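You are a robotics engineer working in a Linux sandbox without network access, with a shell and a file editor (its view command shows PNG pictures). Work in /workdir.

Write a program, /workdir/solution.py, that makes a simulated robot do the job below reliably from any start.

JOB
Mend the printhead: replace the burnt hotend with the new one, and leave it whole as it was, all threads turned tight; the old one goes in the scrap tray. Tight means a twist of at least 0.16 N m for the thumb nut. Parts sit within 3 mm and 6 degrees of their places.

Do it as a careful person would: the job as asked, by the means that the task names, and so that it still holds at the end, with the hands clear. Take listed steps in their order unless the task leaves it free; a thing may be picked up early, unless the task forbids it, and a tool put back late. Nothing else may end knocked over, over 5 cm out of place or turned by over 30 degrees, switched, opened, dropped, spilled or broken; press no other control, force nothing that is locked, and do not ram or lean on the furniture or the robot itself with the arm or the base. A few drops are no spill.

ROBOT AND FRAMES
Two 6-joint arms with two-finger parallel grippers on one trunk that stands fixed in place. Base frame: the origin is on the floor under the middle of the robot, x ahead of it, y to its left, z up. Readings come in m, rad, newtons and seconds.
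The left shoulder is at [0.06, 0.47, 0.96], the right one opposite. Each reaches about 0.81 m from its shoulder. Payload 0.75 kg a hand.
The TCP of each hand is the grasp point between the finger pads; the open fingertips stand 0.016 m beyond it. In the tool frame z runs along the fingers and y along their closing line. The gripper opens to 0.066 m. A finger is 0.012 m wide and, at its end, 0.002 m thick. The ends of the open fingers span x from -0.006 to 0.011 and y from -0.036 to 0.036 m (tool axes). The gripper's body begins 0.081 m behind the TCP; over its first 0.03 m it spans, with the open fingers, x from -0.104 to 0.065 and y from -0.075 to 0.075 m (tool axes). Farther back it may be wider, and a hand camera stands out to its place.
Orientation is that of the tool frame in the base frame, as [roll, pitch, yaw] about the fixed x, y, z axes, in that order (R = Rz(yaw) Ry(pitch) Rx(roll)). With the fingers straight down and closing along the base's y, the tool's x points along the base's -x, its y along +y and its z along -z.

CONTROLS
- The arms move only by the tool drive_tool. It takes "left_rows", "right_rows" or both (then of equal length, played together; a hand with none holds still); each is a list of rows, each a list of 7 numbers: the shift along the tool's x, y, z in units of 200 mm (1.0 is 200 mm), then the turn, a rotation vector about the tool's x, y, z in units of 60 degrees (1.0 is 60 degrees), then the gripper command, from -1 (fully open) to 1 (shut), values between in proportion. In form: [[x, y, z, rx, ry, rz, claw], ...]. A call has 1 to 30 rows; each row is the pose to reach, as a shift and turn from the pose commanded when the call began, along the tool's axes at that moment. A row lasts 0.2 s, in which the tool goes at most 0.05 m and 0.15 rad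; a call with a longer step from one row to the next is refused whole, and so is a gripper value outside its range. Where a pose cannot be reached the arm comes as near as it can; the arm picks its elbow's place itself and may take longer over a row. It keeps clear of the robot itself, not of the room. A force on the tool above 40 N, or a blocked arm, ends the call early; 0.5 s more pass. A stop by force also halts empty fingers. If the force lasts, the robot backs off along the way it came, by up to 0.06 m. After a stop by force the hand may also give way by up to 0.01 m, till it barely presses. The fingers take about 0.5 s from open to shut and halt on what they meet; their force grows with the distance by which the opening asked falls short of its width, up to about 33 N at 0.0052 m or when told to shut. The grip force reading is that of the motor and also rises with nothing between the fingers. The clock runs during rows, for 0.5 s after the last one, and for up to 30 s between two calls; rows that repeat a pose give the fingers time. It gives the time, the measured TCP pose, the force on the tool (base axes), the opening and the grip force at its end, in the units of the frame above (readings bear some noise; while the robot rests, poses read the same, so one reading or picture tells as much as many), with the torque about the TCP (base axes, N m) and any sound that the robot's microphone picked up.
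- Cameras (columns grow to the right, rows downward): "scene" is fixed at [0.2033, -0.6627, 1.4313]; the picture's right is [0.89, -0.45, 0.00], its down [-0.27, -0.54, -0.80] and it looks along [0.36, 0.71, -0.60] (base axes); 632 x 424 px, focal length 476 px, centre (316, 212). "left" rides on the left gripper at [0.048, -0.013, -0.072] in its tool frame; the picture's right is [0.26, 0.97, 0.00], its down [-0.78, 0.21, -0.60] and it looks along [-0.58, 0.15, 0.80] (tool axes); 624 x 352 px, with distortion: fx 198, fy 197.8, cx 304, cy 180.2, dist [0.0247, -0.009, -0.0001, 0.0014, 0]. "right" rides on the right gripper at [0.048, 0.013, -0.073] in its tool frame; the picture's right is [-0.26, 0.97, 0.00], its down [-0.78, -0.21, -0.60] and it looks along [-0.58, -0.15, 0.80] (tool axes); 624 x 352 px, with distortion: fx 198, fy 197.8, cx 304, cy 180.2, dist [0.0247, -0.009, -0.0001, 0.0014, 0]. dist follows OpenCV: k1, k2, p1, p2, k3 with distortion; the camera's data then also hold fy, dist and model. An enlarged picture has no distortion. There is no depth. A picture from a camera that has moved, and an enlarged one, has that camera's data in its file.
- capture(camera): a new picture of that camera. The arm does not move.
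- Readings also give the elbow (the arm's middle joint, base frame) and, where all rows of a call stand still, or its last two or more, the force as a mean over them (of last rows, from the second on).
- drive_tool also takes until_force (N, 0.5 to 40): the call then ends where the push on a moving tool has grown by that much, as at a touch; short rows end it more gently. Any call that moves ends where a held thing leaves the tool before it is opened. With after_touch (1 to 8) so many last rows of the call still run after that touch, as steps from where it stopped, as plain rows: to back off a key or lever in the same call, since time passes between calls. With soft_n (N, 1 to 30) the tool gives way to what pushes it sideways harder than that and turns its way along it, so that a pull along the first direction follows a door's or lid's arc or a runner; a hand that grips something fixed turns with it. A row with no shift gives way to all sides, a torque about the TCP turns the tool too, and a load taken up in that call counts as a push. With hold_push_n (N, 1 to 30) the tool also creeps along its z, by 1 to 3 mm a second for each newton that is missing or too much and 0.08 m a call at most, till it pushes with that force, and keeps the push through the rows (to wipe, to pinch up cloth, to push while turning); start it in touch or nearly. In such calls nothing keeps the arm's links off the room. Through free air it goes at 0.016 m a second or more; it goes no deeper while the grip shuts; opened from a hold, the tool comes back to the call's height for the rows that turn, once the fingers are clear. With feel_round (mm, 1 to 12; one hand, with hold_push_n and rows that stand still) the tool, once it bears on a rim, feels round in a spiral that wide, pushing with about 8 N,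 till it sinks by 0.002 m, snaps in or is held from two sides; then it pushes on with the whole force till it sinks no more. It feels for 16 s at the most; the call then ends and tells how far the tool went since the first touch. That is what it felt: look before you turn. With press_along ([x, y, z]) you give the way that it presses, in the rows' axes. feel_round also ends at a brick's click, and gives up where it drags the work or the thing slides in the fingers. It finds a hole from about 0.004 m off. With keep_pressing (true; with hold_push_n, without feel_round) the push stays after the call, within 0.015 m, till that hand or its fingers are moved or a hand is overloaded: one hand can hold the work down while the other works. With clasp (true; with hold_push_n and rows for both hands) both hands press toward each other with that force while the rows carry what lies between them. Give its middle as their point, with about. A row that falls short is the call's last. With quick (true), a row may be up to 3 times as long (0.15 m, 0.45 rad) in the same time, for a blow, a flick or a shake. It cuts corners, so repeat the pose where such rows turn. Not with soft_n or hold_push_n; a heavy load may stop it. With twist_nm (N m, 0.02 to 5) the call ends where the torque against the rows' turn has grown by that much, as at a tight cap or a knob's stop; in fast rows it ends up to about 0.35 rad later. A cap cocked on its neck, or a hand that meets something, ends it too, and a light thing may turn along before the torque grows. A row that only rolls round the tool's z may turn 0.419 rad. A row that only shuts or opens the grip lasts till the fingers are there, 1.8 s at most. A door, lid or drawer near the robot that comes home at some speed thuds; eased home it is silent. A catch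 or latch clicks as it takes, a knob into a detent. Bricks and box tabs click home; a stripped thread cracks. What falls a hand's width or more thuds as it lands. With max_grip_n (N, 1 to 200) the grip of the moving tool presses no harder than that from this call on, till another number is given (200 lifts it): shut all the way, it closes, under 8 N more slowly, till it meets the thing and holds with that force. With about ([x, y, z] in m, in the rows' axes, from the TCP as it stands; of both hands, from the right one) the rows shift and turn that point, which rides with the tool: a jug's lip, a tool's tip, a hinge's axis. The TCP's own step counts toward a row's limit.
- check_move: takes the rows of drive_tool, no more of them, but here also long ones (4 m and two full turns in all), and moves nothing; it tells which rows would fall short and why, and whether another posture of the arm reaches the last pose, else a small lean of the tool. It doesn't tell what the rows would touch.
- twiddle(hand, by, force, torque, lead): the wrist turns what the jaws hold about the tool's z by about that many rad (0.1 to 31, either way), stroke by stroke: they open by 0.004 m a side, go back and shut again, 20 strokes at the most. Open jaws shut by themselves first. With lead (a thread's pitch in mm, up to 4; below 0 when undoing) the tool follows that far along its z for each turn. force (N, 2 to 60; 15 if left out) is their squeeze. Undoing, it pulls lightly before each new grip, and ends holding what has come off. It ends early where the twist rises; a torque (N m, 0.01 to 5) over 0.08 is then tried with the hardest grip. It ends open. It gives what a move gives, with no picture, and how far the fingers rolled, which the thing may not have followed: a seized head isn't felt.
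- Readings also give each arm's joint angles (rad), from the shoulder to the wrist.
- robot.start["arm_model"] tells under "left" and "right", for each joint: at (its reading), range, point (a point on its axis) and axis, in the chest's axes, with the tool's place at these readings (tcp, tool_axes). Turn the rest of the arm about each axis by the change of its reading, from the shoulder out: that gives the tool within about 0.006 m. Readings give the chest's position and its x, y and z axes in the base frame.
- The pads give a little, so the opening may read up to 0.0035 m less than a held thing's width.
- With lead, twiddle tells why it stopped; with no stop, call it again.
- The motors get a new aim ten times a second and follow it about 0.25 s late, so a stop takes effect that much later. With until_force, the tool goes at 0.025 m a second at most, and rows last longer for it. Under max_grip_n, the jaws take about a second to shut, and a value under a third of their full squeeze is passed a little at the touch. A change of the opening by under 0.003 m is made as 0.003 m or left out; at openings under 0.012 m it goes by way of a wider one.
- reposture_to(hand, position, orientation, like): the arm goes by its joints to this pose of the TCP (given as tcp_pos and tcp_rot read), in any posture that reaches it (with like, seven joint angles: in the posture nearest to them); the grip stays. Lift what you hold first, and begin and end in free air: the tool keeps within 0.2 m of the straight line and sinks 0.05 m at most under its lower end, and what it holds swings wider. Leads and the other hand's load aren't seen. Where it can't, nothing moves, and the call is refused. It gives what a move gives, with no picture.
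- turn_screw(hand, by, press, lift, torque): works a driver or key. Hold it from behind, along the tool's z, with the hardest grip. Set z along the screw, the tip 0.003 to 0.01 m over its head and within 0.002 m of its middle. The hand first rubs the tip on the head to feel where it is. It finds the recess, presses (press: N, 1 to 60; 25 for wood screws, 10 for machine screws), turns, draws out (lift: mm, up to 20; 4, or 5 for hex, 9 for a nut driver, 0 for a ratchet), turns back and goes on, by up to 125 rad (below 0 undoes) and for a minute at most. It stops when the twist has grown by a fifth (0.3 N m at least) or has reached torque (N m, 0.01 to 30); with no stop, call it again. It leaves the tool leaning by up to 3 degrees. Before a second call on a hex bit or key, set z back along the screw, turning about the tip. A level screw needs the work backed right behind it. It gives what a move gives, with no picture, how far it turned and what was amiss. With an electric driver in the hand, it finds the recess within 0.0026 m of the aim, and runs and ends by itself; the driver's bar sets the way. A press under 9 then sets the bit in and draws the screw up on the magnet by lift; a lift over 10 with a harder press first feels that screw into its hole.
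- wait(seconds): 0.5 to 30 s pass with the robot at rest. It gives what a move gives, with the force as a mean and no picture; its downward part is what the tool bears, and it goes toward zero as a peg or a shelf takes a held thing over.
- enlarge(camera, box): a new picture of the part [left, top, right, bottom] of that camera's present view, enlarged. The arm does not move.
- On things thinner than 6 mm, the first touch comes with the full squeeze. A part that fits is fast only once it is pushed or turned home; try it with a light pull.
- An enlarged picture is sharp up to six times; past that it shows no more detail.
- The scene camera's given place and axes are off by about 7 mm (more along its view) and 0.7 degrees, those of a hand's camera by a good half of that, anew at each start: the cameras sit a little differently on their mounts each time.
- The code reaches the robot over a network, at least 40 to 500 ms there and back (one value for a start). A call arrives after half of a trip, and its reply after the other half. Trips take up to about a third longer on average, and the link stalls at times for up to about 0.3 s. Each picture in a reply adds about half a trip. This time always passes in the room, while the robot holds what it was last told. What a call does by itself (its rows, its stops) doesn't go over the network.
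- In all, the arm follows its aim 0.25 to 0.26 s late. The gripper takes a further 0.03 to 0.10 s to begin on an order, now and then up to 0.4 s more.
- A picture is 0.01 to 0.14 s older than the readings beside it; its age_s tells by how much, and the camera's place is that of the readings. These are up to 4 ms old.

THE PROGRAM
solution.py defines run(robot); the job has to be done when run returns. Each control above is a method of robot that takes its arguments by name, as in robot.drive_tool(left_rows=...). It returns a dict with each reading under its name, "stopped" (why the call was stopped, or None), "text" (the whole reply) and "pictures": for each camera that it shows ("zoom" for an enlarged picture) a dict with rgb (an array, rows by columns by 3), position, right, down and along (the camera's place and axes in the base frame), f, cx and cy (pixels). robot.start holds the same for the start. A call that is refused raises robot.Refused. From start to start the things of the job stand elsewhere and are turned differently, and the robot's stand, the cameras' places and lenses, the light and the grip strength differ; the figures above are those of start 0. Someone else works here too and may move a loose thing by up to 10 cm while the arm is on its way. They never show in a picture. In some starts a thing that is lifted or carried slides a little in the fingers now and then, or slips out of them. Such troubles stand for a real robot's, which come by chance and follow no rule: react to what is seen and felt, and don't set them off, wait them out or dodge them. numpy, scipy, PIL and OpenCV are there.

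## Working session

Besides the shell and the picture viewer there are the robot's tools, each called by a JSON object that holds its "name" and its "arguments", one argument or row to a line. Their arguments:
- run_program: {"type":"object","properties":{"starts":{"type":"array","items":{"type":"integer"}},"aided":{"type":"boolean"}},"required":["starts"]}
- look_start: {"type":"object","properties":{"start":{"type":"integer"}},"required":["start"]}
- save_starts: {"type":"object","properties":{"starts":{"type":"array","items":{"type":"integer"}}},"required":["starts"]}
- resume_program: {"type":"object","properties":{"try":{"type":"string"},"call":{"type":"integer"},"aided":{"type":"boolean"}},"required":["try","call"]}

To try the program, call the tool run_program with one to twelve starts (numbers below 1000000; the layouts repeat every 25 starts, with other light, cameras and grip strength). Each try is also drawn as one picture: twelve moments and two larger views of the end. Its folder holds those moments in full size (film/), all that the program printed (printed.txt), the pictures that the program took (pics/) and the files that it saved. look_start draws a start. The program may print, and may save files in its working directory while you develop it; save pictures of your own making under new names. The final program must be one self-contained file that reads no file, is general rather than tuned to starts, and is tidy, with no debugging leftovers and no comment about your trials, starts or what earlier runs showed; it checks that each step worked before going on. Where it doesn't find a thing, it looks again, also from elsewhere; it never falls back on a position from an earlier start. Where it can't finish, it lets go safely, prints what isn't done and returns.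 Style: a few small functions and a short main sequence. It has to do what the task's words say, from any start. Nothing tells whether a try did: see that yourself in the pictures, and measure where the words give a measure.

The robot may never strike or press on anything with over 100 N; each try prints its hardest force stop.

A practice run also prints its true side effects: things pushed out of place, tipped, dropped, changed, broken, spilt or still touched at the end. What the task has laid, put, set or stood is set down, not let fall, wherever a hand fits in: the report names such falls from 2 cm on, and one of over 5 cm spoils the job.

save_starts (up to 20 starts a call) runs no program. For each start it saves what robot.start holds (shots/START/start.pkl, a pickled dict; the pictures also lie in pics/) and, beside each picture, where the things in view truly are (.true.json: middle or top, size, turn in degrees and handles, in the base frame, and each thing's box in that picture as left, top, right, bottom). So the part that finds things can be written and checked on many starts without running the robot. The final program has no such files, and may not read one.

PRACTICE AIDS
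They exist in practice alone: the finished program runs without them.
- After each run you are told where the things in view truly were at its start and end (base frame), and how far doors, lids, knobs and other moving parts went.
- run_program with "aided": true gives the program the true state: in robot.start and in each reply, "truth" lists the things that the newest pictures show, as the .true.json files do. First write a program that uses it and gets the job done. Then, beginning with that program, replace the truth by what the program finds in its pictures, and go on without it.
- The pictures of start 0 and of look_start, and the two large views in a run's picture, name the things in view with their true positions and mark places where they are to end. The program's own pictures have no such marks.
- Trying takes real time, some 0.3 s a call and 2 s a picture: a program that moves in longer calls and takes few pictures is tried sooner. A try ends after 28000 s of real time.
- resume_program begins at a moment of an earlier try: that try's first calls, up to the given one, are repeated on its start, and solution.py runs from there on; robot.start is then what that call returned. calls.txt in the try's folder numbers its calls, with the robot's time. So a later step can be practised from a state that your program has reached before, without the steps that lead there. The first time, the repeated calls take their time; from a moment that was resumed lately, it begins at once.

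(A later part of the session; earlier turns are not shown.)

```bash
cd /workdir && cat src/job.py
```

```text
# ---------------------------------------------------------------- taking and setting down

def span(thing):
    return Hand.STROKE if thing.turns else 2 * thing.width * MM


def grasp(thing, azimuth=np.pi, tilt=0.0):
    """Tool pose, in the thing's frame, for a grip. Across its length, a hotend is taken corner to corner."""
    across = thing.model is HOTEND and abs(np.sin(azimuth)) > 0.7
    hold = np.array((-8.5, 0, 16) if across else thing.hold, float)
    hold += (6 * np.sin(tilt) * np.cos(azimuth), 6 * np.sin(tilt) * np.sin(azimuth), 4 - 4 * np.cos(tilt))
    return pose(hold * MM, pointing(azimuth, tilt)) @ pose((-PAD if thing.turns or tilt else 0, 0, -TIP))


def sides(thing):
    """Azimuths, in degrees, from which the thing can be gripped."""
    return (180, 0, 64, 116, 244, 296) if thing.model is HOTEND else range(180, 540, 360 // (thing.turns or 12))


def grasps(hand, thing, T):
    """The grips that the thing allows at pose T, the most upright and square first."""
    options = itertools.product(range(0, max(thing.tumble, 55) + 1, 5), (0, 4, -4, 8, -8, 12, -12), sides(thing))
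    grips = [(grasp(thing, (side + skew) * DEG, tilt * DEG), abs(skew) + 20 * (side % 30 > 0) + tilt / 100)
             for tilt, skew, side in options]
    leans = [np.arccos(np.clip(-T[2, :3] @ grip[:3, 2], -1, 1)) / DEG for grip, _ in grips]
    for k in sorted(range(len(grips)), key=lambda k: leans[k] + grips[k][1]):
        fingers = [(model, grips[k][0] @ A) for model, A in hand.fingers(span(thing))]
        if leans[k] < 57 and not touching(fingers, [(thing.model, pose())], 2.5 * MM):
            yield grips[k][0]


def clearance(thing, T, grip):
    """How far the fingertips reach below the top of the thing at pose T."""
    return apply(T, thing.model.corners)[:, 2].max() - apply(T @ grip, (PAD, 0, TIP))[2]


def reach_round(bench, hand, thing, grip):
    """Bring the open fingers down on both sides of the thing."""
    hand.spread_to(span(thing))
    clear = clearance(thing, bench.where(thing), grip)
    bench.travel(hand, raised(bench.where(thing) @ grip, clear + 20 * MM))
    bench.look(hand, thing)
    hand.move(raised(bench.where(thing) @ grip, clear + 4 * MM), pace=0.012)
    bench.look(hand, thing)
    hand.trim(raised(bench.where(thing) @ grip, clear + 4 * MM), 1.5 * MM)
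    hand.move(bench.where(thing) @ grip, pace=0.008)
    hand.trim(bench.where(thing) @ grip, 0.7 * MM)


def pull(hand, lift):
    """Raise the hand by lift, pulling harder if what it holds sits fast."""
    start = hand.tool
    for more in (0, 10, 20, 30):
        hand.move(raised(start, lift + more * MM), pace=0.008, free=False)
        if hand.tool[2, 3] > start[2, 3] + lift - 6 * MM:
            return
    raise Trouble(f'the {hand.held.name} does not come off')


def pick_up(bench, hand, thing, grip):
    """Take the thing and lift it clear of the bench, or of the guides on the stand."""
    reach_round(bench, hand, thing, grip)
    if thing.on_stand is not None and thing in bench.nuts and lift_of(thing) < THREAD + 3 * MM:
        undo(bench, hand, thing)
    hand.shut()
    if not hand.grips(thing):
        raise Trouble(f'the fingers did not close on the {thing.name}')
    T, carrier = bench.where(thing), bench.carrier(thing)
    free = BENCH + thing.rise * MM - T[2, 3] if carrier is bench.stand else 0
    hand.hold(thing, grip @ pose(apply(inv(T @ grip), hand.tool[:3, 3]) * (1, 0, 1)))
    bench.lose(thing, T)
    pull(hand, max(free, 0) + 10 * MM)
    if carrier is bench.stand:
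        bench.nudged(carrier)
        bench.look(hand, carrier)
    hand.check_load()


def set_down(bench, hand, T):
    """Stand the held thing at pose T and let go."""
    thing = hand.held
    bench.travel(hand, raised(T, 8 * MM) @ inv(hand.grip))
    hand.check_load()
    hand.move(raised(T, -1.5 * MM) @ inv(hand.grip), pace=0.005, free=False)
    if hand.load[2, 3] > T[2, 3] + 5.5 * MM and not bench.is_taken(T[:2, 3]):
        bench.taken.append(T[:2, 3])
        hand.rise(20 * MM)
        raise Trouble(f'something lies where the {thing.name} was to go')
    bench.note(thing, pose((*hand.load[:2, 3], T[2, 3]), T[:3, :3]), 1.5, 2)
    clear = clearance(thing, T, inv(hand.grip))
    hand.open(hand.opening + 14 * MM)
    hand.rise(clear + 20 * MM)
    bench.look(hand, thing)


def first_place(bench, hand, thing, grip, places):
    """The first of the places that the hand can serve with this grip, or None."""
    return next((T for T in places if bench.fits(hand, T @ grip, thing, 10 * MM, bench.tray)), None)


def take_for(bench, hand, thing, places):
    """Pick the thing up with a grip that serves one of the places. False if none does."""
    if hand.held is not thing:
        T = bench.where(thing)
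        grip = next((grip for grip in grasps(hand, thing, T) if bench.fits(hand, T @ grip, thing, 3 * MM)
                     and first_place(bench, hand, thing, grip, places) is not None), None)
        if grip is not None:
            pick_up(bench, hand, thing, grip)
    return hand.held is thing


def ferry(bench, hand, thing, places):
    """Move the thing to one of the places. False if that can't be done."""
    if not take_for(bench, hand, thing, places):
        return False
    T = first_place(bench, hand, thing, inv(hand.grip), places)
    set_down(bench, hand, below(bench, hand) if T is None else T)
    return T is not None


def below(bench, hand):
    """The nearest free place for the held thing as it hangs."""
    near, R = hand.load[:2, 3], hand.load[:3, :3]
    under = pose((*near, bench.mat.level(near) - (hand.held.model.corners @ R[2]).min()), R)
    places = itertools.islice(bench.free_places(hand.held, near, [R]), 200)
    T = first_place(bench, hand, hand.held, inv(hand.grip), places)
    return under if T is None else T


def parking(bench, thing, near, attitudes, clear=0.0, grip=None):
    """Free places, this far clear of the handover, at which the left hand can take the thing again."""
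    grip = grasp(thing) if grip is None else grip
    places = (T for T in bench.free_places(thing, near, attitudes)
              if norm(T[:2, 3] - HANDOVER) > clear and bench.fits(bench.left, T @ grip, thing, 14 * MM))
    return list(itertools.islice(places, 20 * len(attitudes)))


def nearer(bench, T, share):
    """The place this share of the way from T to the left shoulder."""
    return (T[:3, 3] + share * (bench.left.chain.point[0] - T[:3, 3]))[:2]


def beside_stand(bench, thing):
    stand = bench.belief[bench.stand]
    return parking(bench, thing, nearer(bench, stand, 0.12), [rot((0, 0, yaw_of(stand)))], 0.15)


def between_hands(bench, thing):
    """Places that both hands reach, with the thing pointing along the right arm."""
    way = HANDOVER - bench.right.chain.point[0][:2]
    return parking(bench, thing, HANDOVER, [rot((0, 0, np.arctan2(way[1], way[0]) + a)) for a in (np.pi, 0)])


def set_right(bench, thing):
    """Stand the thing upright within the left hand's reach, or a quarter turn nearer to that. False if it can't be."""
    T = bench.where(thing)
    side = min(np.multiply(sides(thing), DEG), key=lambda a: T[2, :2] @ (np.cos(a), np.sin(a)))
    for tilt in np.arange(0, np.arccos(min(T[2, 2], 1)) + 45 * DEG, 90 * DEG):
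        attitudes = ANY_WAY @ rot(tilt * np.array([-np.sin(side), np.cos(side), 0]))
        grip = grasp(thing, side, tilt - 40 * DEG) if tilt else None
        if ferry(bench, bench.left, thing, parking(bench, thing, nearer(bench, T, 0.3), attitudes, grip=grip)):
            return True
    return False


def make_way(bench, hand):
    """Take a hand back to its own side of the bench."""
    bench.face(hand, np.r_[Bench.LOOKOUTS[hand.side][0], BENCH], 0.32)


def easiest(hand, poses):
    """The first of the poses that leaves the elbow well bent, or else the one that bends it most."""
    def bend(T):
        q = hand.joints_for(T, 0.01)
        return 0 if q is None else min(q[2], 0.85)

    return max(poses, key=bend)


def scrape(hand, thing, T, away):
    """Tool poses between which the shut fingertips, pressed on a thing at T, drag it from a point or towards the shoulder."""
    shoulder = hand.chain.point[0]
    spots = apply(T, np.array([(-25, 0, 0), (9, 0, 0)] if thing.model is HOTEND else [thing.patch]) * MM)
    spot = np.r_[spots[np.argmin(norm(spots - shoulder)), :2], apply(T, thing.model.corners)[:, 2].max() - 10 * MM]
    way = (shoulder - spot if away is None else spot - away) * (1, 1, 0)
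    x, y, _ = spot - shoulder
    return [easiest(hand, (pose(p, pointing(np.arctan2(y, x), tilt)) @ planar(0, 0, 0, np.pi / 2) @ pose((-PAD, 0, -TIP))
                           for tilt in np.arange(0, 56, 2.5) * DEG)) for p in (spot, spot + way / norm(way) * RAKE)]


def hook(hand, T):
    """Tool poses between which one finger, behind the extruder, draws the stand at T towards the shoulder."""
    far = np.sign((T[:3, 3] - hand.chain.point[0]) @ T[:3, 1])
    start = easiest(hand, (T @ pose(np.array([57, 27 * far, 45]) * MM, rot((far * lean, 0, 0)) @ pointing(np.pi))
                           @ pose((-PAD, far * HOOK / 2, -TIP)) for lean in np.arange(0, 26, 2.5) * DEG))
    return start, pose(-far * RAKE * T[:3, 1]) @ start


def rake(bench, hand, thing, away=None):
    """Drag a thing that can't be lifted some way from a point, or else towards the shoulder."""
    def path():
        return hook(hand, bench.where(thing)) if heavy else scrape(hand, thing, bench.where(thing), away)

    heavy = thing is bench.stand
    hand.spread_to(HOOK)
    bench.travel(hand, raised(path()[0], 45 * MM))
    bench.look(hand, thing)
    start, end = path()
    hand.spread_to(HOOK * heavy)
    hand.move(raised(start, 20 * MM), pace=0.008)
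    hand.trim(raised(start, 20 * MM), 2 * MM)
    hand.move(start, end, raised(end, 50 * MM), pace=0.005, free=False)
    hand.open()
    bench.lose(thing, bench.where(thing))
    bench.find(hand, thing)


def reach_stand(bench):
    """Find the stand and, if it has been put too far off, draw it in till the hand can work upright on it."""
    hand = bench.left
    if not bench.stand.known:
        bench.find(hand, bench.stand)
    for _ in range(6):
        if all(hand.reaches(raised(bench.belief[bench.stand] @ nut.home @ grasp(nut), 25 * MM)) for nut in bench.nuts):
            return
        if hand.held:
            ferry(bench, hand, hand.held, beside_stand(bench, hand.held))
        rake(bench, hand, bench.stand)


def trace(bench, thing):
    """See to it that the left hand knows where a thing is."""
    hand = bench.left
    reach_stand(bench)
    if hand.held is thing or bench.carrier(thing).known:
        return
    if bench.astray(thing):
        picture = bench.revisit(hand, bench.stand, 0.18)
        thing.on_stand = bench.inspect(hand, picture, thing, thing.home, spread(np.array([1, 1, 4]), 3))
        if thing.on_stand is not None:
            return
    bench.find(hand, thing, first=3 * (thing.model is HOTEND))


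def clear_round(bench, thing):
    """Move one of the loose parts that hem a thing in. False if none can be moved."""
    loose = [t for t in [*bench.covers, bench.new] if t is not thing and t.known and t.on_stand is None]
    return any(ferry(bench, bench.left, t, beside_stand(bench, t)) for t in loose
               if touching([(t.model, bench.where(t))], [(thing.model, bench.where(thing))], 20 * MM))


def pass_across(bench, thing):
    """The right hand moves a thing towards the left one."""
    hand = bench.right
    make_way(bench, bench.left)
    if not hand.held:
        bench.find(hand, thing, first=1)
    if take_for(bench, hand, thing, parking(bench, thing, HANDOVER, ANY_WAY)):
        ferry(bench, hand, thing, parking(bench, thing, HANDOVER, ANY_WAY))
    else:
        rake(bench, hand, thing)
    make_way(bench, hand)
    bench.find(bench.left, thing)


def bring_near(bench, thing):
    """Get a thing to where the left hand can take it from above."""
    hand = bench.left
    for _ in range(8):
        if bench.right.held:
            pass_across(bench, thing)
        trace(bench, thing)
        T = bench.where(thing)
        if not hand.held and T[2, 2] > 0.8 and bench.fits(hand, T @ grasp(thing), thing, 3 * MM):
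            return
        if set_right(bench, thing) or clear_round(bench, thing):
            continue
        if T[1, 3] < 0:
            pass_across(bench, thing)
        else:
            far = norm((T[:3, 3] - hand.chain.point[0])[:2]) > 0.65
            rake(bench, hand, thing, None if far else bench.belief[bench.stand][:3, 3])
    raise Trouble(f'the left hand cannot get hold of the {thing.name}')


# ---------------------------------------------------------------- the thumb nuts

def lift_of(part):
    """How far a part on the stand is above its seat."""
    return part.on_stand[2, 3] - part.home[2, 3]


def regrip(bench, hand, nut, roll):
    """Open the fingers, swing the wrist to this angle and centre it on the nut."""
    hand.spread_to(34 * MM)
    hand.roll(roll)
    azimuth = yaw_of(inv(bench.where(nut)) @ hand.tool) + np.pi
    hand.trim(bench.where(nut) @ grasp(nut, azimuth), 1 * MM)


def stroke(bench, hand, nut, way, **options):
    """One swing of the wrist on the nut: way 1 undoes it, -1 does it up."""
    regrip(bench, hand, nut, -way * SWING)
    hand.claw = 1.0
    hand.roll(way * SWING, **options)
    if not hand.grips(nut):
        raise Trouble('the fingers lost the thumb nut')
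    nut.on_stand = raised(nut.home, np.clip(lift_of(nut) + way * PITCH * SWING / np.pi, 0, THREAD))


def undo(bench, hand, nut):
    """Turn the nut till a light pull lifts it."""
    for count in range(16):
        stroke(bench, hand, nut, 1, max_grip_n=15 if count else 30)
        if lift_of(nut) > THREAD - 0.2 * MM:
            start = hand.tool
            hand.rise(5 * MM)
            if hand.tool[2, 3] - start[2, 3] > 2.5 * MM:
                nut.on_stand = raised(nut.on_stand, hand.tool[2, 3] - start[2, 3])
                return
            hand.move(start, free=False)
    raise Trouble('the thumb nut does not come off')


def wring(bench, hand, nut):
    """Turn on in small steps with the hardest grip; True once the twist shows the nut to be tight."""
    regrip(bench, hand, nut, 0.5)
    bench.nudged(bench.stand)
    bench.look(hand, bench.stand)
    regrip(bench, hand, nut, 0.4)
    hand.shut(200)
    tight = 0
    for _ in range(12):
        hand.roll(hand.aim[5] - 0.05)
        tight += abs(hand.reply[hand.side + '_wrist_torque'][2]) > TWIST
        if tight == 2:
            return hand.grips(nut)
    return False


def do_up(bench, hand, nut):
    """Run the nut down its stud and tighten it."""
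    reach_round(bench, hand, nut, grasp(nut))
    for _ in range(14):
        try:
            stroke(bench, hand, nut, -1, max_grip_n=15, twist_nm=0.08)
        except Stopped:
            if wring(bench, hand, nut):
                return
    raise Trouble('the thumb nut does not get tight')


# ---------------------------------------------------------------- putting parts on

def sight(bench, hand):
    """Measure the held part and the stand; gives how far the part is from its seat."""
    hand.check_load()
    bench.look(hand, bench.stand)
    return (inv(bench.belief[bench.stand] @ hand.held.home) @ hand.load)[:3, 3]


def enter(bench, hand, part, above):
    """Bring the held part's foot into its guides; if it catches on them, lift it and aim anew."""
    entry = (part.rise - part.seat[2]) * MM
    bench.travel(hand, above(entry + 8 * MM))
    miss = sight(bench, hand)
    for _ in range(12):
        if not entry - 2 * MM < miss[2] < entry + 14 * MM or norm(miss[:2]) > 5 * MM:
            hand.move(raised(hand.tool, max(entry + 6 * MM - miss[2], 0)), above(entry + 6 * MM), pace=0.008)
            sight(bench, hand)
        if hand.line_up(above(entry), hand.grip[:3, 3]):
            if hand.dip(above(entry), hand.grip[:3, 3], 7 * MM) < 3 * MM:
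                hand.jiggle()
            bench.nudged(bench.stand, 0.4, 0.3)
        miss = sight(bench, hand)
        if miss[2] < entry - 2 * MM and norm(miss[:2]) < 2.2 * MM:
            return
    raise Trouble(f'the {part.name} does not go on')


def seat(bench, hand, part):
    """Put the held part in its place on the stand."""
    def above(dz):
        return bench.belief[bench.stand] @ pose((0, 0, dz)) @ part.home @ inv(hand.grip)

    rest = THREAD if part in bench.nuts else 0
    hand.snapped = False
    enter(bench, hand, part, above)
    part.on_stand = raised(part.home, rest)
    with contextlib.suppress(Stopped):
        hand.move(above(rest - 2 * MM), pace=0.005, free=False)
        for force in (12, 17, 22, 27, 32):
            if part is bench.duct and not hand.snapped:
                hand.press(force)
    bench.nudged(bench.stand)
    verify(bench, hand, part, rest)
    if part is bench.duct and not hand.snapped:
        part.on_stand = raised(part.home, 3 * MM)
        raise Trouble('the air duct has not snapped in')


def verify(bench, hand, part, lift):
    """Let go, draw the hand up and see that the part sits in its place, this high over its seat."""
    guess, T = part.on_stand, bench.where(part)
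    try:
        hand.open(span(part))
        bench.travel(hand, raised(T @ grasp(part), 40 * MM))
        picture = bench.look(hand, bench.stand)
    finally:
        bench.lose(part, T)
    part.on_stand = bench.inspect(hand, picture, part, guess, spread(np.array([0.4, 0.4, 2]), 1.5))
    if not sits(part, lift):
        raise Trouble(f'the {part.name} does not sit in its place')
    part.on_stand = raised(part.home, lift)


def sits(part, lift):
    if part.on_stand is None:
        return False
    d = gap(part.home, part.on_stand)
    return norm(d[:2]) < 2 * MM and d[2] < lift + 2.2 * MM and norm(d[3:6 if part.turns else 5]) < 4 * DEG


# ---------------------------------------------------------------- the steps

def get_ready(bench):
    """Learn how the cameras sit, and find the stand and the scrap tray."""
    for hand, thing in [(bench.right, bench.tray), (bench.left, bench.stand)]:
        for place in [(0.56, np.sign(hand.chain.point[0][1]) * 0.52), *Bench.LOOKOUTS[hand.side]]:
            if bench.face(hand, np.r_[place, BENCH], 0.28) and hand.calibrate():
                break
        bench.find(hand, thing)
        for turn in (-0.8, 1.2):
            bench.revisit(hand, thing, 0.22, turn)
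        make_way(bench, hand)
    bench.find(bench.left, bench.new, first=3)


def take_off(bench, part):
    """Take a part off the stand and leave it on the bench."""
    hand = bench.left
    trace(bench, part)
    if part.on_stand is not None:
        pick_up(bench, hand, part, grasp(part))
    if hand.held:
        ferry(bench, hand, part, between_hands(bench, part) if part is bench.old else beside_stand(bench, part))


def scrap(bench, old):
    """The right hand lays the burnt hotend in the tray."""
    def places():
        return [bench.belief[bench.tray] @ pose((0, 0, 4 * MM), R) @ pose((7 * MM, 0, 0)) for R in ANY_WAY]

    def in_tray():
        middle = apply(inv(bench.belief[bench.tray]) @ bench.where(old), (-7 * MM, 0, 0))
        return not hand.held and np.abs(middle[:2]).max() < 35 * MM

    hand = bench.right
    make_way(bench, bench.left)
    if not bench.tray.known:
        bench.find(hand, bench.tray)
    if not hand.held:
        bench.find(hand, old, first=1)
    if not in_tray() and take_for(bench, hand, old, places()):
        bench.revisit(hand, bench.tray, 0.28)
        ferry(bench, hand, old, places())
        bench.revisit(hand, bench.tray, 0.28)
    elif not in_tray():
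        make_way(bench, hand)
        bench.find(bench.left, old)
        ferry(bench, bench.left, old, between_hands(bench, old))
    if not in_tray():
        raise Trouble('the burnt hotend is not in the tray')
    make_way(bench, hand)


def put_on(bench, part):
    hand = bench.left
    trace(bench, part)
    if sits(part, THREAD if part in bench.nuts else 0):
        return
    if not hand.held:
        if part.on_stand is None:
            bring_near(bench, part)
        pick_up(bench, hand, part, grasp(part))
    seat(bench, hand, part)


def tighten(bench, nut):
    put_on(bench, nut)
    do_up(bench, bench.left, nut)
    nut.on_stand = nut.home
    verify(bench, bench.left, nut, 0)


def recover(bench, hand):
    """After trouble: note what the fingers have lost, and draw an empty hand up."""
    if hand.held and not hand.grips(hand.held):
        bench.lose(hand.held, hand.load)
        hand.held = None
    if not hand.held and hand.opening > 10 * MM:
        hand.open(hand.opening + 12 * MM)
    if not (hand.held and bench.stand.known) and hand.tool[2, 3] < BENCH + 0.13:
        hand.rise(BENCH + 0.14 - hand.tool[2, 3])
    if not hand.held:
        hand.open()


def attempt(bench, step, *args):
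    """Do a step, beginning it afresh after trouble."""
    for left in range(5, -1, -1):
        try:
            return step(bench, *args)
        except Trouble as trouble:
            for hand in (bench.left, bench.right):
                with contextlib.suppress(Trouble):
                    recover(bench, hand)
            if not left:
                raise
            print(f'Trying again: {trouble}.')


def plan(bench):
    return ([(get_ready,)]
            + [(take_off, part) for part in [*bench.covers, bench.old]] + [(scrap, bench.old)]
            + [(put_on, part) for part in [bench.new, bench.duct, bench.clamp, bench.fan, bench.guard]]
            + [(tighten, nut) for nut in bench.nuts])


def let_go(bench, hand):
    """Set down what a hand still holds, and draw it clear."""
    with contextlib.suppress(Trouble):
        if hand.held:
            set_down(bench, hand, below(bench, hand))
    with contextlib.suppress(Trouble):
        make_way(bench, hand)


def run(robot):
    bench = Bench(robot)
    steps = plan(bench)
    try:
        while steps:
            attempt(bench, *steps[0])
            del steps[0]
        print('The printhead is mended.')
    except Trouble as trouble:
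        print(f'Giving up: {trouble}. Not done:')
        for step, *things in steps:
            print(' ', step.__name__.replace('_', ' '), *(thing.name for thing in things))
    for hand in (bench.left, bench.right):
        let_go(bench, hand)
```

```bash
cd /workdir && cat src/hand.py src/bench.py
```

```text
# ---------------------------------------------------------------- moving a hand

class Trouble(Exception):
    """A step did not work."""


class Stopped(Trouble):
    """The controller ended a move early."""


def pointing(azimuth, tilt=0.0):
    """Tool axes with the fingers down, leaning by tilt towards the azimuth in which the camera looks."""
    return rot((0, 0, azimuth)) @ rot((0, -tilt, 0)) @ np.diag([-1.0, 1, -1])


class Hand:
    """One arm with its gripper and camera. Poses are true ones, as far as the belief knows them."""

    PLAY = np.array([3.5, 21, 7, 4, 6, 5]) * 1e-3      # a moving joint trails its aim by this much, rad
    SAG = np.array([0, -15, 4, 0, -3, 0]) * 1e-3
    WANDER = 2.5e-3                                     # joint error that changes with posture, rad
    LEAST = np.array([-9, -9, 0.33, -9, 0.08, -9])      # keeps elbow and wrist from going straight
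    SLACK = np.array([10, 2, 15, 60, 14, 20]) * 1e-2    # a plan keeps this far from the joints' ends
    STIFFNESS = np.array([175, 175, 175, 45, 45, 45])   # N m per rad
    HOVER = 0.01                                        # rad of the shoulder joint, about 5 mm
    STROKE = 0.066

    def __init__(self, robot, side, belief):
        self.robot, self.side, self.belief = robot, side, belief
        self.chain = Chain(robot.start['arm_model'][side], np.array(robot.start['chest position']))
        self.offset, self.wander, self.mount = [(side, k) for k in ('offset', 'wander', 'mount')]
        camera = robot.start['pictures'][side]
        self.lens = Picture(camera)
        self.q, self.claw, self.held, self.held_at, self.snapped = self.chain.q0, -1.0, None, None, False
        self.skew = np.zeros(6)                         # from the tool's pose as read to that in the pictures' data
        belief.set(self.offset, np.zeros(6), np.diag(np.array([10, 20, 20, 40, 40, 50]) * 1e-3) ** 2)
        belief.set(self.wander, np.zeros(6), np.eye(6) * self.WANDER ** 2)
        self.read(robot.start)
        self.given_mount = inv(self.chain.forward(self.q)[0]) @ self.lens.given
        belief.set(self.mount, self.given_mount, spread(4, 0.4))
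        self.sag, self.play, self.aim = self.SAG.copy(), self.PLAY.copy(), self.q.copy()

    def read(self, reply):
        self.reply = reply
        self.snapped |= 'snap' in reply.get('text', '')
        self.opening = reply[self.side + '_opening']
        self.reading = pose(reply[self.side + '_tcp_pos'], Rotation.from_euler('xyz', reply[self.side + '_tcp_rot']).as_matrix())
        self.note(moved(self.reading, self.skew), np.array(reply[self.side + '_joint angles'])[self.chain.index])

    def note(self, reading, near):
        q = self.chain.inverse(reading, near)
        q = near if q is None else q
        travel = np.abs(q - self.q)
        keep = np.exp(-travel / 0.1)
        self.belief.value[self.wander] = self.belief[self.wander] * keep
        self.belief.fade(self.wander, keep, np.diag(self.WANDER ** 2 * (1 - keep ** 2) + 6e-4 ** 2))
        self.belief.loosen(self.offset, np.diag(travel * [1, 1, 1, 1, 1, 0.02]) * 3e-3 ** 2)
        self.q = q

    @property
    def error(self):
        return self.belief[self.offset] + self.belief[self.wander]

    @property
    def tool(self):
        return self.chain.forward(self.q + self.error)[0]

    @property
    def camera(self):
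        return self.tool @ self.belief[self.mount]

    @property
    def grip(self):
        """Pose of the held thing in the tool's frame."""
        return self.belief[self.mount] @ self.held_at

    @property
    def asked(self):
        """The opening that the fingers are told to take."""
        return (1 - self.claw) / 2 * self.STROKE

    @property
    def load(self):
        return self.tool @ self.grip

    def joints_for(self, T, slack=0.0):
        """Motor angles, elbow up and within their ranges, that put the tool at T; else None."""
        wrist = apply(T, (0, 0, -0.2)) - self.chain.point[1]
        if norm(wrist) > 0.605:
            return None
        q = np.array([np.arctan2(wrist[1], wrist[0]) * self.chain.axis[0, 2], 0.6, 1.1, 0, 1.2, 0])
        q[5] = rotvec(self.chain.forward(q)[0][:3, :3].T @ T[:3, :3])[2] * self.roll_sense
        q = self.chain.inverse(T, q)
        if q is None:
            return None
        if np.sin(q[4]) < 0:
            q = q * [1, 1, 1, 1, -1, 1] + [0, 0, 0, np.pi, 0, np.pi]
        q = (q - self.error + np.pi) % (2 * np.pi) - np.pi
        low, high = self.chain.limits.T
        return q if np.all((q > np.maximum(low, self.LEAST) + slack) & (q < high - 0.005 - slack)) else None

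    def reaches(self, T):
        return self.joints_for(T, self.SLACK) is not None

    @property
    def roll_sense(self):
        return np.sign(self.chain.axis[5] @ self.chain.tool[:3, 2])

    def send(self, aims, **options):
        """Drive through a list of joint aims, in steps that the controller allows."""
        path, last = [], self.chain.forward(self.aim)[0]
        aims = np.minimum(aims, self.chain.limits[:, 1] - 0.01)
        for a, b in zip([self.aim, *aims], aims):
            T = self.chain.forward(b)[0]
            d = gap(last, T)
            n = int(max(norm(d[:3]) / 0.045, norm(d[3:]) / 0.14)) + 1
            path += [a + (b - a) * k / n for k in range(1, n + 1)]
            last = T
        while path:
            origin, rows = inv(self.chain.forward(self.aim)[0]), []
            for q in path[:30]:
                D = origin @ self.chain.forward(q)[0]
                if rows and (np.abs(q - self.aim).max() > 2.6):
                    break
                rows.append([*map(float, D[:3, 3] / 0.2), *map(float, rotvec(D[:3, :3]) / (60 * DEG)), self.claw])
            self.aim, path = path[len(rows) - 1], path[len(rows):]
            self.drive(rows, **options)

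    def drive(self, rows, **options):
        try:
            self.read(self.robot.drive_tool(**{self.side + '_rows': rows}, **options))
        except self.robot.Refused as refusal:
            self.aim = self.q.copy()
            raise Trouble(refusal) from None
        stopped = self.reply['stopped'] or ('out of reach' in self.reply['text'] and 'out of reach')
        if stopped:
            self.aim = self.q.copy()
            raise Stopped(stopped)

    def roll(self, to, step=0.41, **options):
        """Set the fingers, then turn the last joint alone to this angle."""
        turn, arm = (to - self.aim[5]) * self.roll_sense, self.aim[:5]
        self.aim = np.r_[arm, to]
        try:
            self.drive([[0, 0, 0, 0, 0, float(a / (60 * DEG)), self.claw]
                        for a in np.linspace(0, turn, int(abs(turn) / step) + 2)], **options)
        finally:
            self.aim = np.r_[arm, self.aim[5]]

    def follow(self, joints, free=True):
        """Run through motor angles, taking up each joint's play on the way and easing it at the end."""
        at, ways, way = self.q.copy(), [], np.zeros(6)
        for q in joints:
            go = np.abs(q - at) > 3e-4
            way, at = np.where(go, np.sign(q - at), way), np.where(go, q, at)
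            ways.append(way)
        aims = [q + self.sag + w * self.play for q, w in zip([self.q, *joints], [ways[0], *ways])]
        start = self.q
        self.send(aims + [aims[-1]] * 2 + [joints[-1] + self.sag])
        if free:
            short = np.clip(joints[-1] - self.q, -0.015, 0.015) * np.abs(way)
            far = np.abs(joints[-1] - start) > 0.05
            self.sag += short * np.where(far, 0.5, 0.25)
            self.play = np.clip(self.play + 0.12 * short * way, 0.4 * self.PLAY, 1.4 * self.PLAY)

    def move(self, *targets, pace=0.03, free=True, dodge=lambda T: T):
        """Take the tool along straight lines through the targets, pace metres a row; dodge may bend the way."""
        joints, q0, T0 = [], self.q, self.tool
        for T in targets:
            q1 = self.joints_for(T)
            if q1 is None:
                raise Trouble(f'the {self.side} hand cannot reach {np.round(T[:3, 3], 3)}')
            d = gap(T0, T)
            n = int(max(norm(d[:3]) / pace, norm(d[3:]) / 0.13, abs(q1[5] - q0[5]) / 0.13)) + 1
            for t in np.arange(1, n + 1) / n:
                q = q0 + (q1 - q0) * t + self.error
                on_line = pose(T0[:3, 3] + d[:3] * t, self.chain.forward(q)[0][:3, :3])
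                line = self.chain.inverse(dodge(on_line) if norm(d[:2]) > 5 * MM or norm(d[3:]) > 0.1 else on_line, q)
                joints.append((q if line is None else line) - self.error)
            q0, T0 = q1, T
        self.follow(joints, free)

    def steps_to(self, T, point):
        """Joint steps that take a point of the tool to where it is in T, and how each joint shifts that point.

        The jerky wrist joints rest if they can."""
        q = self.joints_for(T)
        step = np.zeros(6) if q is None else q - self.q
        step[3:] *= np.abs(step[3:]) > (0.015, 0.02, 0.007)
        F, J = self.chain.forward(self.q + self.error)
        J = (lever(F[:3, :3] @ point) @ J)[:3]
        step[:3] = np.linalg.solve(J[:, :3], apply(T, point) - apply(F, point) - J[:, 3:] @ step[3:])
        return step, J

    def trim(self, T, within):
        """Correct small misses of T at the fingertips; the longer that takes, the more is let pass."""
        for count in range(9):
            step, J = self.steps_to(T, (0, 0, TIP))
            if norm(J @ step * [1, 1, 0.5]) < within + 0.25 * MM * count and (count > 2 or not step[3:].any()):
                return
            self.follow([self.q + step])

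    def line_up(self, T, point):
        """Hover so that a dip of the shoulder joint alone takes a point of the tool to where it is in T."""
        for count in range(11):
            step, J = self.steps_to(T, point)
            step[1] = 0 if self.HOVER / 2 < step[1] < 2.5 * self.HOVER else step[1] - self.HOVER
            sideways = norm((J - np.outer(J[:, 1], J[2] / J[2, 1])).T) * np.abs(step)
            if norm(sideways) < (0.5 + 0.06 * count) * MM and not step[1] and not step[3:].any():
                return True
            step[:3] *= (sideways[:3] > 0.25 * MM) | (np.arange(3) == 1)
            self.follow([self.q + step])
        return False

    def dip(self, T, point, depth):
        """Lower the point this far below its place in T, by the shoulder joint alone; gives how deep it got."""
        step, J = self.steps_to(T, point)
        rest, down = self.aim, np.eye(6)[1]
        start = self.q[1] + self.sag[1] + self.play[1] - rest[1]
        self.send([rest + down * (start + (step[1] - depth / J[2, 1]) * t) for t in (0, 0.35, 0.7, 1, 1)])
        return (apply(T, point) - apply(self.tool, point))[2]

    def bearing(self, force):
        """What has to be added to the aims for the tool to bear straight down with this force."""
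        return -force * self.chain.forward(self.q)[1][2] / self.STIFFNESS

    def jiggle(self):
        """Bear down lightly and wobble, so that a part that has caught on its guides slips in."""
        base = self.q + self.sag + self.bearing(5) + (0, self.play[1] + 0.006, 0, 0, 0, 0)
        phase = np.arange(16) * 2 * np.pi / 5
        wobble = np.c_[6 * np.sin(phase), 0 * phase, 9 * np.cos(phase), 0 * phase, 0 * phase, 20 * np.sin(1.5 * phase)]
        self.send([*(base + wobble * 1e-3), base])

    def press(self, force):
        """Bear straight down with about this force, then ease off."""
        self.send([self.q + self.sag + self.bearing(force * share) for share in (0.3, 0.6, 0.8, 1, 1, 1, 1, 0.4, 0, 0)])

    def spread_to(self, width):
        """The fingers go to this opening with the next move."""
        self.claw, self.held = float(1 - 2 * min(width, self.STROKE) / self.STROKE), None

    def open(self, width=STROKE):
        self.spread_to(width)
        self.send([self.aim] * 2)

    def shut(self, force=30):
        self.claw = 1.0
        self.send([self.aim] * 2, max_grip_n=force)

    def hold(self, thing, grasp):
        """Note that the thing is now between the fingers; grasp is the tool's pose in its frame."""
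        self.held, self.held_at = thing, inv(grasp @ self.belief[self.mount])

    def grips(self, thing):
        return (thing.width - 5) * MM < self.opening < self.STROKE - 4 * MM

    def shape(self, T, opening=None):
        """The hand's solids with the tool at T."""
        return [(PALM, T)] + [(model, T @ A) for model, A in self.fingers(opening)]

    def rise(self, dz, pace=0.015):
        self.move(raised(self.tool, dz), pace=pace, free=False)

    # ------------------------------------------------------------ its camera

    def photo(self, points=None, margin=12):
        """A picture enlarged round these points of the room, or the whole view."""
        size = self.lens.size
        low, high = np.zeros(2), size
        if points is not None:
            px = np.clip(self.lens.project(apply(inv(self.camera), points)), 0, size)
            low, high = px.min(0) - margin, px.max(0) + margin
        span = size * np.clip(((high - low) / size).max(), 0.22, 1)
        corner = np.clip((low + high - span) / 2, 0, size - span)
        box = [int(v) for v in np.r_[corner, corner + span]]
        picture = Picture(self.robot.enlarge(camera=self.side, box=box)['pictures']['zoom'])
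        tool = picture.given @ inv(self.given_mount)
        self.skew += 0.35 * (gap(self.reading, tool) - self.skew)
        self.note(tool, self.q)
        return picture

    def fingers(self, opening=None):
        return [(model, pose((0, side * (opening or self.opening) / 2, 0))) for side, model in FINGERS.items()]

    def on_plane(self, picture, px, z):
        """Where the rays through these pixels meet the height z."""
        C = self.camera
        rays = picture.ray(px) @ C[:3, :3].T
        return C[:3, 3] + rays * (z - C[2, 3]) / np.minimum(rays[..., 2:], -0.05)

    def in_front(self, load=True):
        """The fingers, and what they hold, as things that hide others from the camera."""
        parts = self.fingers() + ([(self.held.model, self.grip)] if self.held and load else [])
        return [(model, inv(self.belief[self.mount]) @ A, 0.8 * MM) for model, A in parts]

    def effects(self, T, key=None):
        """How the belief's entries shift pose T in the camera's frame; without key, T rides on the tool."""
        F, J = self.chain.forward(self.q + self.error)
        C = self.camera
        to_camera = both(C[:3, :3].T)
        effects = {self.mount: -to_camera @ lever(T[:3, 3] - C[:3, 3]) @ both(F[:3, :3])}
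        if key is not None:
            arm = -to_camera @ lever(T[:3, 3] - F[:3, 3]) @ J
            effects.update({key: to_camera, self.offset: arm, self.wander: arm})
        return effects

    def calibrate(self):
        """Find where the camera sits on the hand, from the outline of the fingertips."""
        picture = self.photo(apply(self.tool, [(8, 40, 16), (8, -40, 16), (-10, 0, -10)] * np.array(MM)), 22)
        effects, prior = self.effects(self.tool), inv(self.belief[self.mount])
< truncated lines 313-358 >
...n MAT_TOP if self.depth(p) > 0 else BENCH


class Bench:
    """The things of the job, and how the hands' cameras find and follow them."""

    LIMITS = np.array([(0.39, -0.55), (0.76, 0.62)])
    LOOKOUTS = {'left': [(0.53, 0.36), (0.44, 0.4), (0.5, 0.55), (0.55, 0.08), (0.44, 0.1)],
                'right': [(0.6, -0.3), (0.5, -0.02), (0.44, -0.25)]}
    GOOD = 0.7                                          # share of a thing's edges that a picture has to show

    def __init__(self, robot):
        self.belief, self.mat = Belief(), Mat()
        self.taken = []                                 # places at which something unforeseen was felt
        self.left, self.right = Hand(robot, 'left', self.belief), Hand(robot, 'right', self.belief)
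        self.stand = Thing('stand', STAND, 'red', (53, 0, 56))
        self.tray = Thing('scrap tray', TRAY, 'red', (0, 0, 18), 2)
        self.nuts = [Thing('thumb nut', NUT, 'yellow', (0, 0, 9), 0, (*at, 75), 24, (0, 0, 4), 84, 180) for at in STUDS]
        self.guard = Thing('fan guard', GUARD, 'yellow', (0, 0, 7), 4, (0, 0, 67), 54, (0, 0, 2), 84, 100)
        self.fan = Thing('fan', FAN, 'dull', (0, 0, 10), 4, (0, 0, 52), 50, (0, 0, 5), 84, 100)
        self.clamp = Thing('clamp plate', CLAMP, 'orange', (0, 0, 7), 4, (0, 0, 44), 54, (0, 0, 2), 84, 100)
        self.duct = Thing('air duct', DUCT, 'teal', (0, 0, 22), 2, (-39, 0, 20), 52, (0, 0, 20), 27, 180)
        self.old, self.new = (Thing(name, HOTEND, 'dull', (-6, 0, 16), 1, (0, 0, 20), 24, (3.5, 0, 18), 32, 45)
                              for name in ('burnt hotend', 'new hotend'))
        self.covers = [*self.nuts, self.guard, self.fan, self.clamp, self.duct]
        for part in [*self.covers, self.old]:
            part.on_stand = part.home
        self.things = [self.stand, self.tray, *self.covers, self.old, self.new]

    def carrier(self, thing):
        return thing if thing.on_stand is None else self.stand

    def where(self, thing):
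        return self.belief[thing] if thing.on_stand is None else self.belief[self.stand] @ thing.on_stand

    def group(self, thing):
        riders = [t for t in self.things if thing is self.stand and t.on_stand is not None]
        return [(thing.model, pose())] + [(t.model, t.on_stand) for t in riders]

    def standing(self, *but):
        """Models and poses of what is known to stand on the bench."""
        return [(t.model, self.where(t)) for t in self.things
                if self.carrier(t).known and t not in but and self.carrier(t) not in but]

    def hiding(self, hand, *but):
        """What may hide a thing from this hand's camera."""
        others = self.standing(*but)
        if self.stand in but and any(self.astray(t) for t in self.things):
            others.append((HEAP, self.belief[self.stand]))
        return hand.in_front() + [(model, inv(hand.camera) @ T, 0.8 * MM) for model, T in others]

    def astray(self, part):
        """Whether a part was lost sight of over the stand."""
        lost = part.seat and not part.known and part.on_stand is None and part not in (self.left.held, self.right.held)
        return lost and part in self.belief.value and norm((self.belief[part] - self.belief[self.stand])[:2, 3]) < 0.08

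    def note(self, thing, T, shift, turn, level=True):
        """Enter a thing as lying at about this pose; if it lies level, its height and tilt are sure."""
        sure = np.array([shift, shift, 0.15]), np.array([0.05, 0.05, turn])
        self.belief.set(thing, T, spread(*sure) if level else spread(shift, turn))
        thing.known, thing.on_stand = True, None

    def lose(self, thing, T):
        """Enter a thing as no longer known; it was last at about T."""
        self.note(thing, T, 30, 10)
        thing.known = False

    def nudged(self, thing, shift=0.7, turn=0.5):
        self.belief.loosen(self.carrier(thing), spread(np.array([shift, shift, 0]), np.array([0, 0, turn])))

    # ------------------------------------------------------------ looking

    def match(self, hand, picture, thing, start=None):
        """Fit the thing to the picture and, if it fits, learn from that."""
        T = self.belief[thing]
        effects, prior = hand.effects(T, thing), inv(hand.camera) @ T
        view = self.group(thing), prior, self.belief.link(effects)[1], self.hiding(hand, thing)
        T, cov, match = picture.locate(*view, start=start)
        if match > self.GOOD:
            self.belief.learn(effects, gap(prior, T), cov)
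        return match > self.GOOD

    def look(self, hand, thing):
        """Refine a thing's pose from a close picture, and give that. If the thing is not there, it is lost."""
        thing = self.carrier(thing)
        picture = hand.photo(np.vstack([apply(self.belief[thing] @ A, m.corners) for m, A in self.group(thing)]))
        for shift in (3, 8, 0):
            if self.match(hand, picture, thing):
                return picture
            self.nudged(thing, shift, shift)
        thing.known = False
        raise Trouble(f'the {thing.name} is not where it was')

    def revisit(self, hand, thing, distance, turn=0.0):
        """Go and look at a thing from this distance."""
        self.face(hand, apply(self.belief[thing], (0, 0, thing.height / 2)), distance, turn)
        return self.look(hand, thing)

    def inspect(self, hand, picture, part, near, cov):
        """A part's pose on the stand, sought about the given one; None if it is not there."""
        stand = inv(hand.camera) @ self.belief[self.stand]
        R = both(stand[:3, :3])
        T, _, match = picture.locate([(part.model, pose())], stand @ near, R @ cov @ R.T, self.hiding(hand, part))
        return inv(stand) @ T if match > self.GOOD else None

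    def best_of(self, hand, picture, thing, guesses, cov):
        """The best match to the picture, and its pose, from rough guesses of a thing's pose in the room."""
        to_camera, group, others = inv(hand.camera), self.group(thing), self.hiding(hand, thing)
        R = both(to_camera[:3, :3])
        cov = R @ cov @ R.T
        hits = [(*hit, to_camera @ T) for T in guesses for hit in picture.search(group, to_camera @ T, cov, others, 2400, 2)]
        best = 0, None
        for _, hit, guess in sorted(hits, key=lambda h: -h[0])[:8]:
            T, _, match = picture.fit(group, hit, guess, cov, others)
            if match > best[0] and self.credible(hand, picture, thing, T):
                best = match, hand.camera @ T
        return best

    def credible(self, hand, picture, thing, T):
        """Whether a thing fitted at T is within the picture, mostly unhidden, and not sunk into anything."""
        seen, bare = (len(picture.showing(self.group(thing), T, others)[0]) for others in (self.hiding(hand, thing), ()))
        corners = apply(T, thing.model.corners)
        return (seen > bare / 2 and np.all(np.abs(picture.project(corners) / picture.size - 0.5) < 0.52)
                and apply(hand.camera, corners)[:, 2].min() > BENCH - 15 * MM
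                and not touching([(thing.model, hand.camera @ T)], self.standing(thing), -4 * MM))

    def tumbles(self, hand, picture, thing, spot):
        """Poses, tilted any way, in which the thing would look like the patch of its colour at this spot."""
        seen = apply(inv(hand.camera), spot)
        patches = [px for px in picture.patches(COLOURS[thing.colour], self.hiding(hand, thing)) if len(px) > 300]
        if not patches:
            return []
        px = min(patches, key=lambda px: norm(px.mean(0) - picture.project(seen)))
        spin = 180 / thing.turns if thing.turns else 0
        angles = np.random.default_rng(0).uniform((-180, 0, -spin), (180, thing.tumble, spin), (3000, 3))
        turns = Rotation.from_euler('ZYZ', angles, degrees=True)
        places, misfit = picture.likenesses(thing.model, px, hand.camera[:3, :3].T @ turns.as_matrix(), seen[2])
        places = apply(hand.camera, places)
        foot = places[:, 2] + (turns.as_matrix()[:, 2] @ thing.model.corners.T).min(1) - self.mat.level(spot)
        picks = []
        for k in np.argsort(misfit + np.maximum(np.abs(foot - 5 * MM) - 15 * MM, 0))[:600]:
            if len(picks) < 16 and all((turns[k] * turns[j].inv()).magnitude() > 20 * DEG for j in picks):
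                picks.append(k)
        return [pose(places[k], turns[k].as_matrix()) for k in picks]

    def recognise(self, hand, thing, spot):
        """Try whether the patch of colour at this spot belongs to the thing, standing or tumbled."""
        reach = 1.2 * thing.radius + norm(thing.patch[:2]) * MM
        picture = hand.photo(spot + reach * np.vstack([np.eye(3), -np.eye(3)]) * (1, 1, 0.5))
        last = self.belief.value.get(thing, pose())
        half = 180 / thing.turns if thing.turns else 1
        guesses = [planar(*spot, yaw_of(last) + a) @ pose(-np.array(thing.patch) * MM) for a in np.arange(-half, half, 15) * DEG]
        cov = spread(np.array([5, 5, 6]), np.array([2.5, 2.5, 8 if thing.turns else 0.1]))
        match, T = self.best_of(hand, picture, thing, guesses, cov)
        if thing.tumble and thing in self.belief.value and match < 0.95:
            tumbled = self.best_of(hand, picture, thing, self.tumbles(hand, picture, thing, spot), spread(np.array([3, 3, 6]), 6))
            if tumbled[0] > match + 0.03:
                match, T = tumbled[0], thing.alike(tumbled[1], last)
        if match < 0.8:
            return False
        if thing.model is NUT:                          # turned over, it shows the same edges and its collar too
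            over = self.best_of(hand, picture, thing, [T @ pose((0, 0, 16 * MM), rot((np.pi, 0, 0)))], spread(1, 2))
            T = thing.alike(over[1], last) if T[2, 2] > 0.8 and over[0] > match - 0.12 else T
        level = not thing.tumble or T[2, 2] > np.cos(5 * DEG) and T[2, 3] < MAT_TOP + 12 * MM
        self.note(thing, planar(*T[:2, 3], self.mat.level(T[:2, 3]), yaw_of(T)) if level else T, 30, 10, level)
        thing.known = self.match(hand, picture, thing, inv(hand.camera) @ T)
        return thing.known

    def survey(self, hand, thing):
        """Spots on the bench that have the thing's colour and could be it."""
        picture, others, spots = hand.photo(), self.hiding(hand, thing), []
        self.mat.add(hand, picture, others)
        colours = [thing.colour] + ['shiny'] * (thing.model is HOTEND)
        for px in (px for colour in colours for px in picture.patches(COLOURS[colour], others)):
            spot = hand.on_plane(picture, px.mean(0), BENCH + thing.patch[2] * MM)
            spot = hand.on_plane(picture, px.mean(0), self.mat.level(spot) + thing.patch[2] * MM)
            size = np.sqrt(len(px)) * apply(inv(hand.camera), spot)[2] / picture.f[0]
            inside = np.all((spot[:2] > self.LIMITS[0] - 0.02) & (spot[:2] < self.LIMITS[1]))
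            if inside and 0.01 < size < 3 * thing.radius and all(norm(spot - other) > 6 * MM for other in spots):
                spots.append(spot)
        return spots

    def find(self, hand, thing, first=0):
        """Search for a thing, first where it was last, then all over this hand's part of the bench."""
        places = [self.belief[thing][:2, 3]] if thing in self.belief.value else []
        places += self.LOOKOUTS[hand.side][first:] + self.LOOKOUTS[hand.side][:first]
        for turn in (0, 0.8, -0.8):
            for place in places:
                if self.face(hand, np.r_[place, BENCH], 0.32, turn):
                    for spot in sorted(self.survey(hand, thing), key=lambda p: norm(p[:2] - places[0]))[:4]:
                        if self.recognise(hand, thing, spot):
                            return
        raise Trouble(f'the {thing.name} is nowhere to be seen')

    # ------------------------------------------------------------ free ways and places

    def travel(self, hand, T):
        """Go to T, or to a safe height over it: first up, then across what stands in the way, then down."""
        things = np.vstack([np.zeros((1, 3))] + [apply(A, model.points[::5]) for model, A in self.standing()])
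        solids = hand.shape(pose()) + ([(hand.held.model, hand.grip)] if hand.held else hand.fingers(hand.asked))
        own = np.vstack([apply(A, model.points[::8]) for model, A in solids])

        def lack(A, floor=MAT_TOP):
            X = apply(A, own)
            tops = things[:, 2] - 2 * np.maximum(0, cdist(X[:, :2], things[:, :2]) - 0.015)
            return (np.maximum(tops.max(1), floor) + 10 * MM - X[:, 2]).max()

        def dodge(A):
            return raised(A, max(0, lack(A)))

        start, way = hand.tool, gap(hand.tool, T)
        floor = MAT_TOP + 20 * MM * (norm(way[:2]) > 0.02)
        height = max(A[2, 3] + lack(A, floor) for A in (moved(start, way * t) for t in np.linspace(0, 1, 20)))
        corners = [raised(A, height - A[2, 3]) for A in (start, dodge(T)) if A[2, 3] < height - 2 * MM]
        hand.move(*(A for A in corners if hand.joints_for(A) is not None), dodge(T),
                  pace=0.02 if hand.held else 0.035, dodge=dodge)

    def face(self, hand, point, distance, turn=0.0):
        """Take the hand to where its camera has a free view of the point. False if there is no such place."""
        way = np.subtract(point, hand.chain.point[0])
        for tilt in np.arange(0, 60, 10) * DEG:
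            R = pointing(np.arctan2(way[1], way[0]) + turn, tilt)
            T = pose(point - R @ (hand.given_mount[:3, 3] + np.array([-0.2, 0, 0.98]) * distance), R)
            if hand.reaches(T):
                self.travel(hand, T)
                return True
        return False

    def fits(self, hand, tool, thing, margin, *but):
        """Whether the hand, opened for the thing, can stand at this pose."""
        shape = hand.shape(tool, span(thing))
        palm, *tips = (apply(T, model.corners)[:, 2].min() for model, T in shape)
        return (palm > MAT_TOP + 6 * MM and min(tips) > self.mat.level(tool[:2, 3]) - 2.5 * MM
                and hand.reaches(tool) and hand.reaches(raised(tool, 0.04))
                and not touching(shape, self.standing(self.carrier(thing), *but), margin))

    def is_taken(self, p):
        return any(norm(p - place) < 0.09 for place in self.taken)

    def free_places(self, thing, near, attitudes):
        """Level, free places for the thing near the left arm, the nearest first."""
        low, high = self.LIMITS + np.array([[1], [-1]]) * (thing.radius + 0.03)
        grid = np.mgrid[low[0]:high[0]:0.01, low[1]:high[1]:0.01].reshape(2, -1).T
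        for p in grid[np.argsort(norm(grid - near))]:
            if (norm(p - self.left.chain.point[0][:2]) < 0.61 and abs(self.mat.depth(p)) > thing.radius + 0.012
                    and not self.is_taken(p)):
                for R in attitudes:
                    T = pose((*p, self.mat.level(p) - (thing.model.corners @ R[2]).min()), R)
                    if not touching([(thing.model, T)], self.standing(thing), 22 * MM):
                        yield T
```

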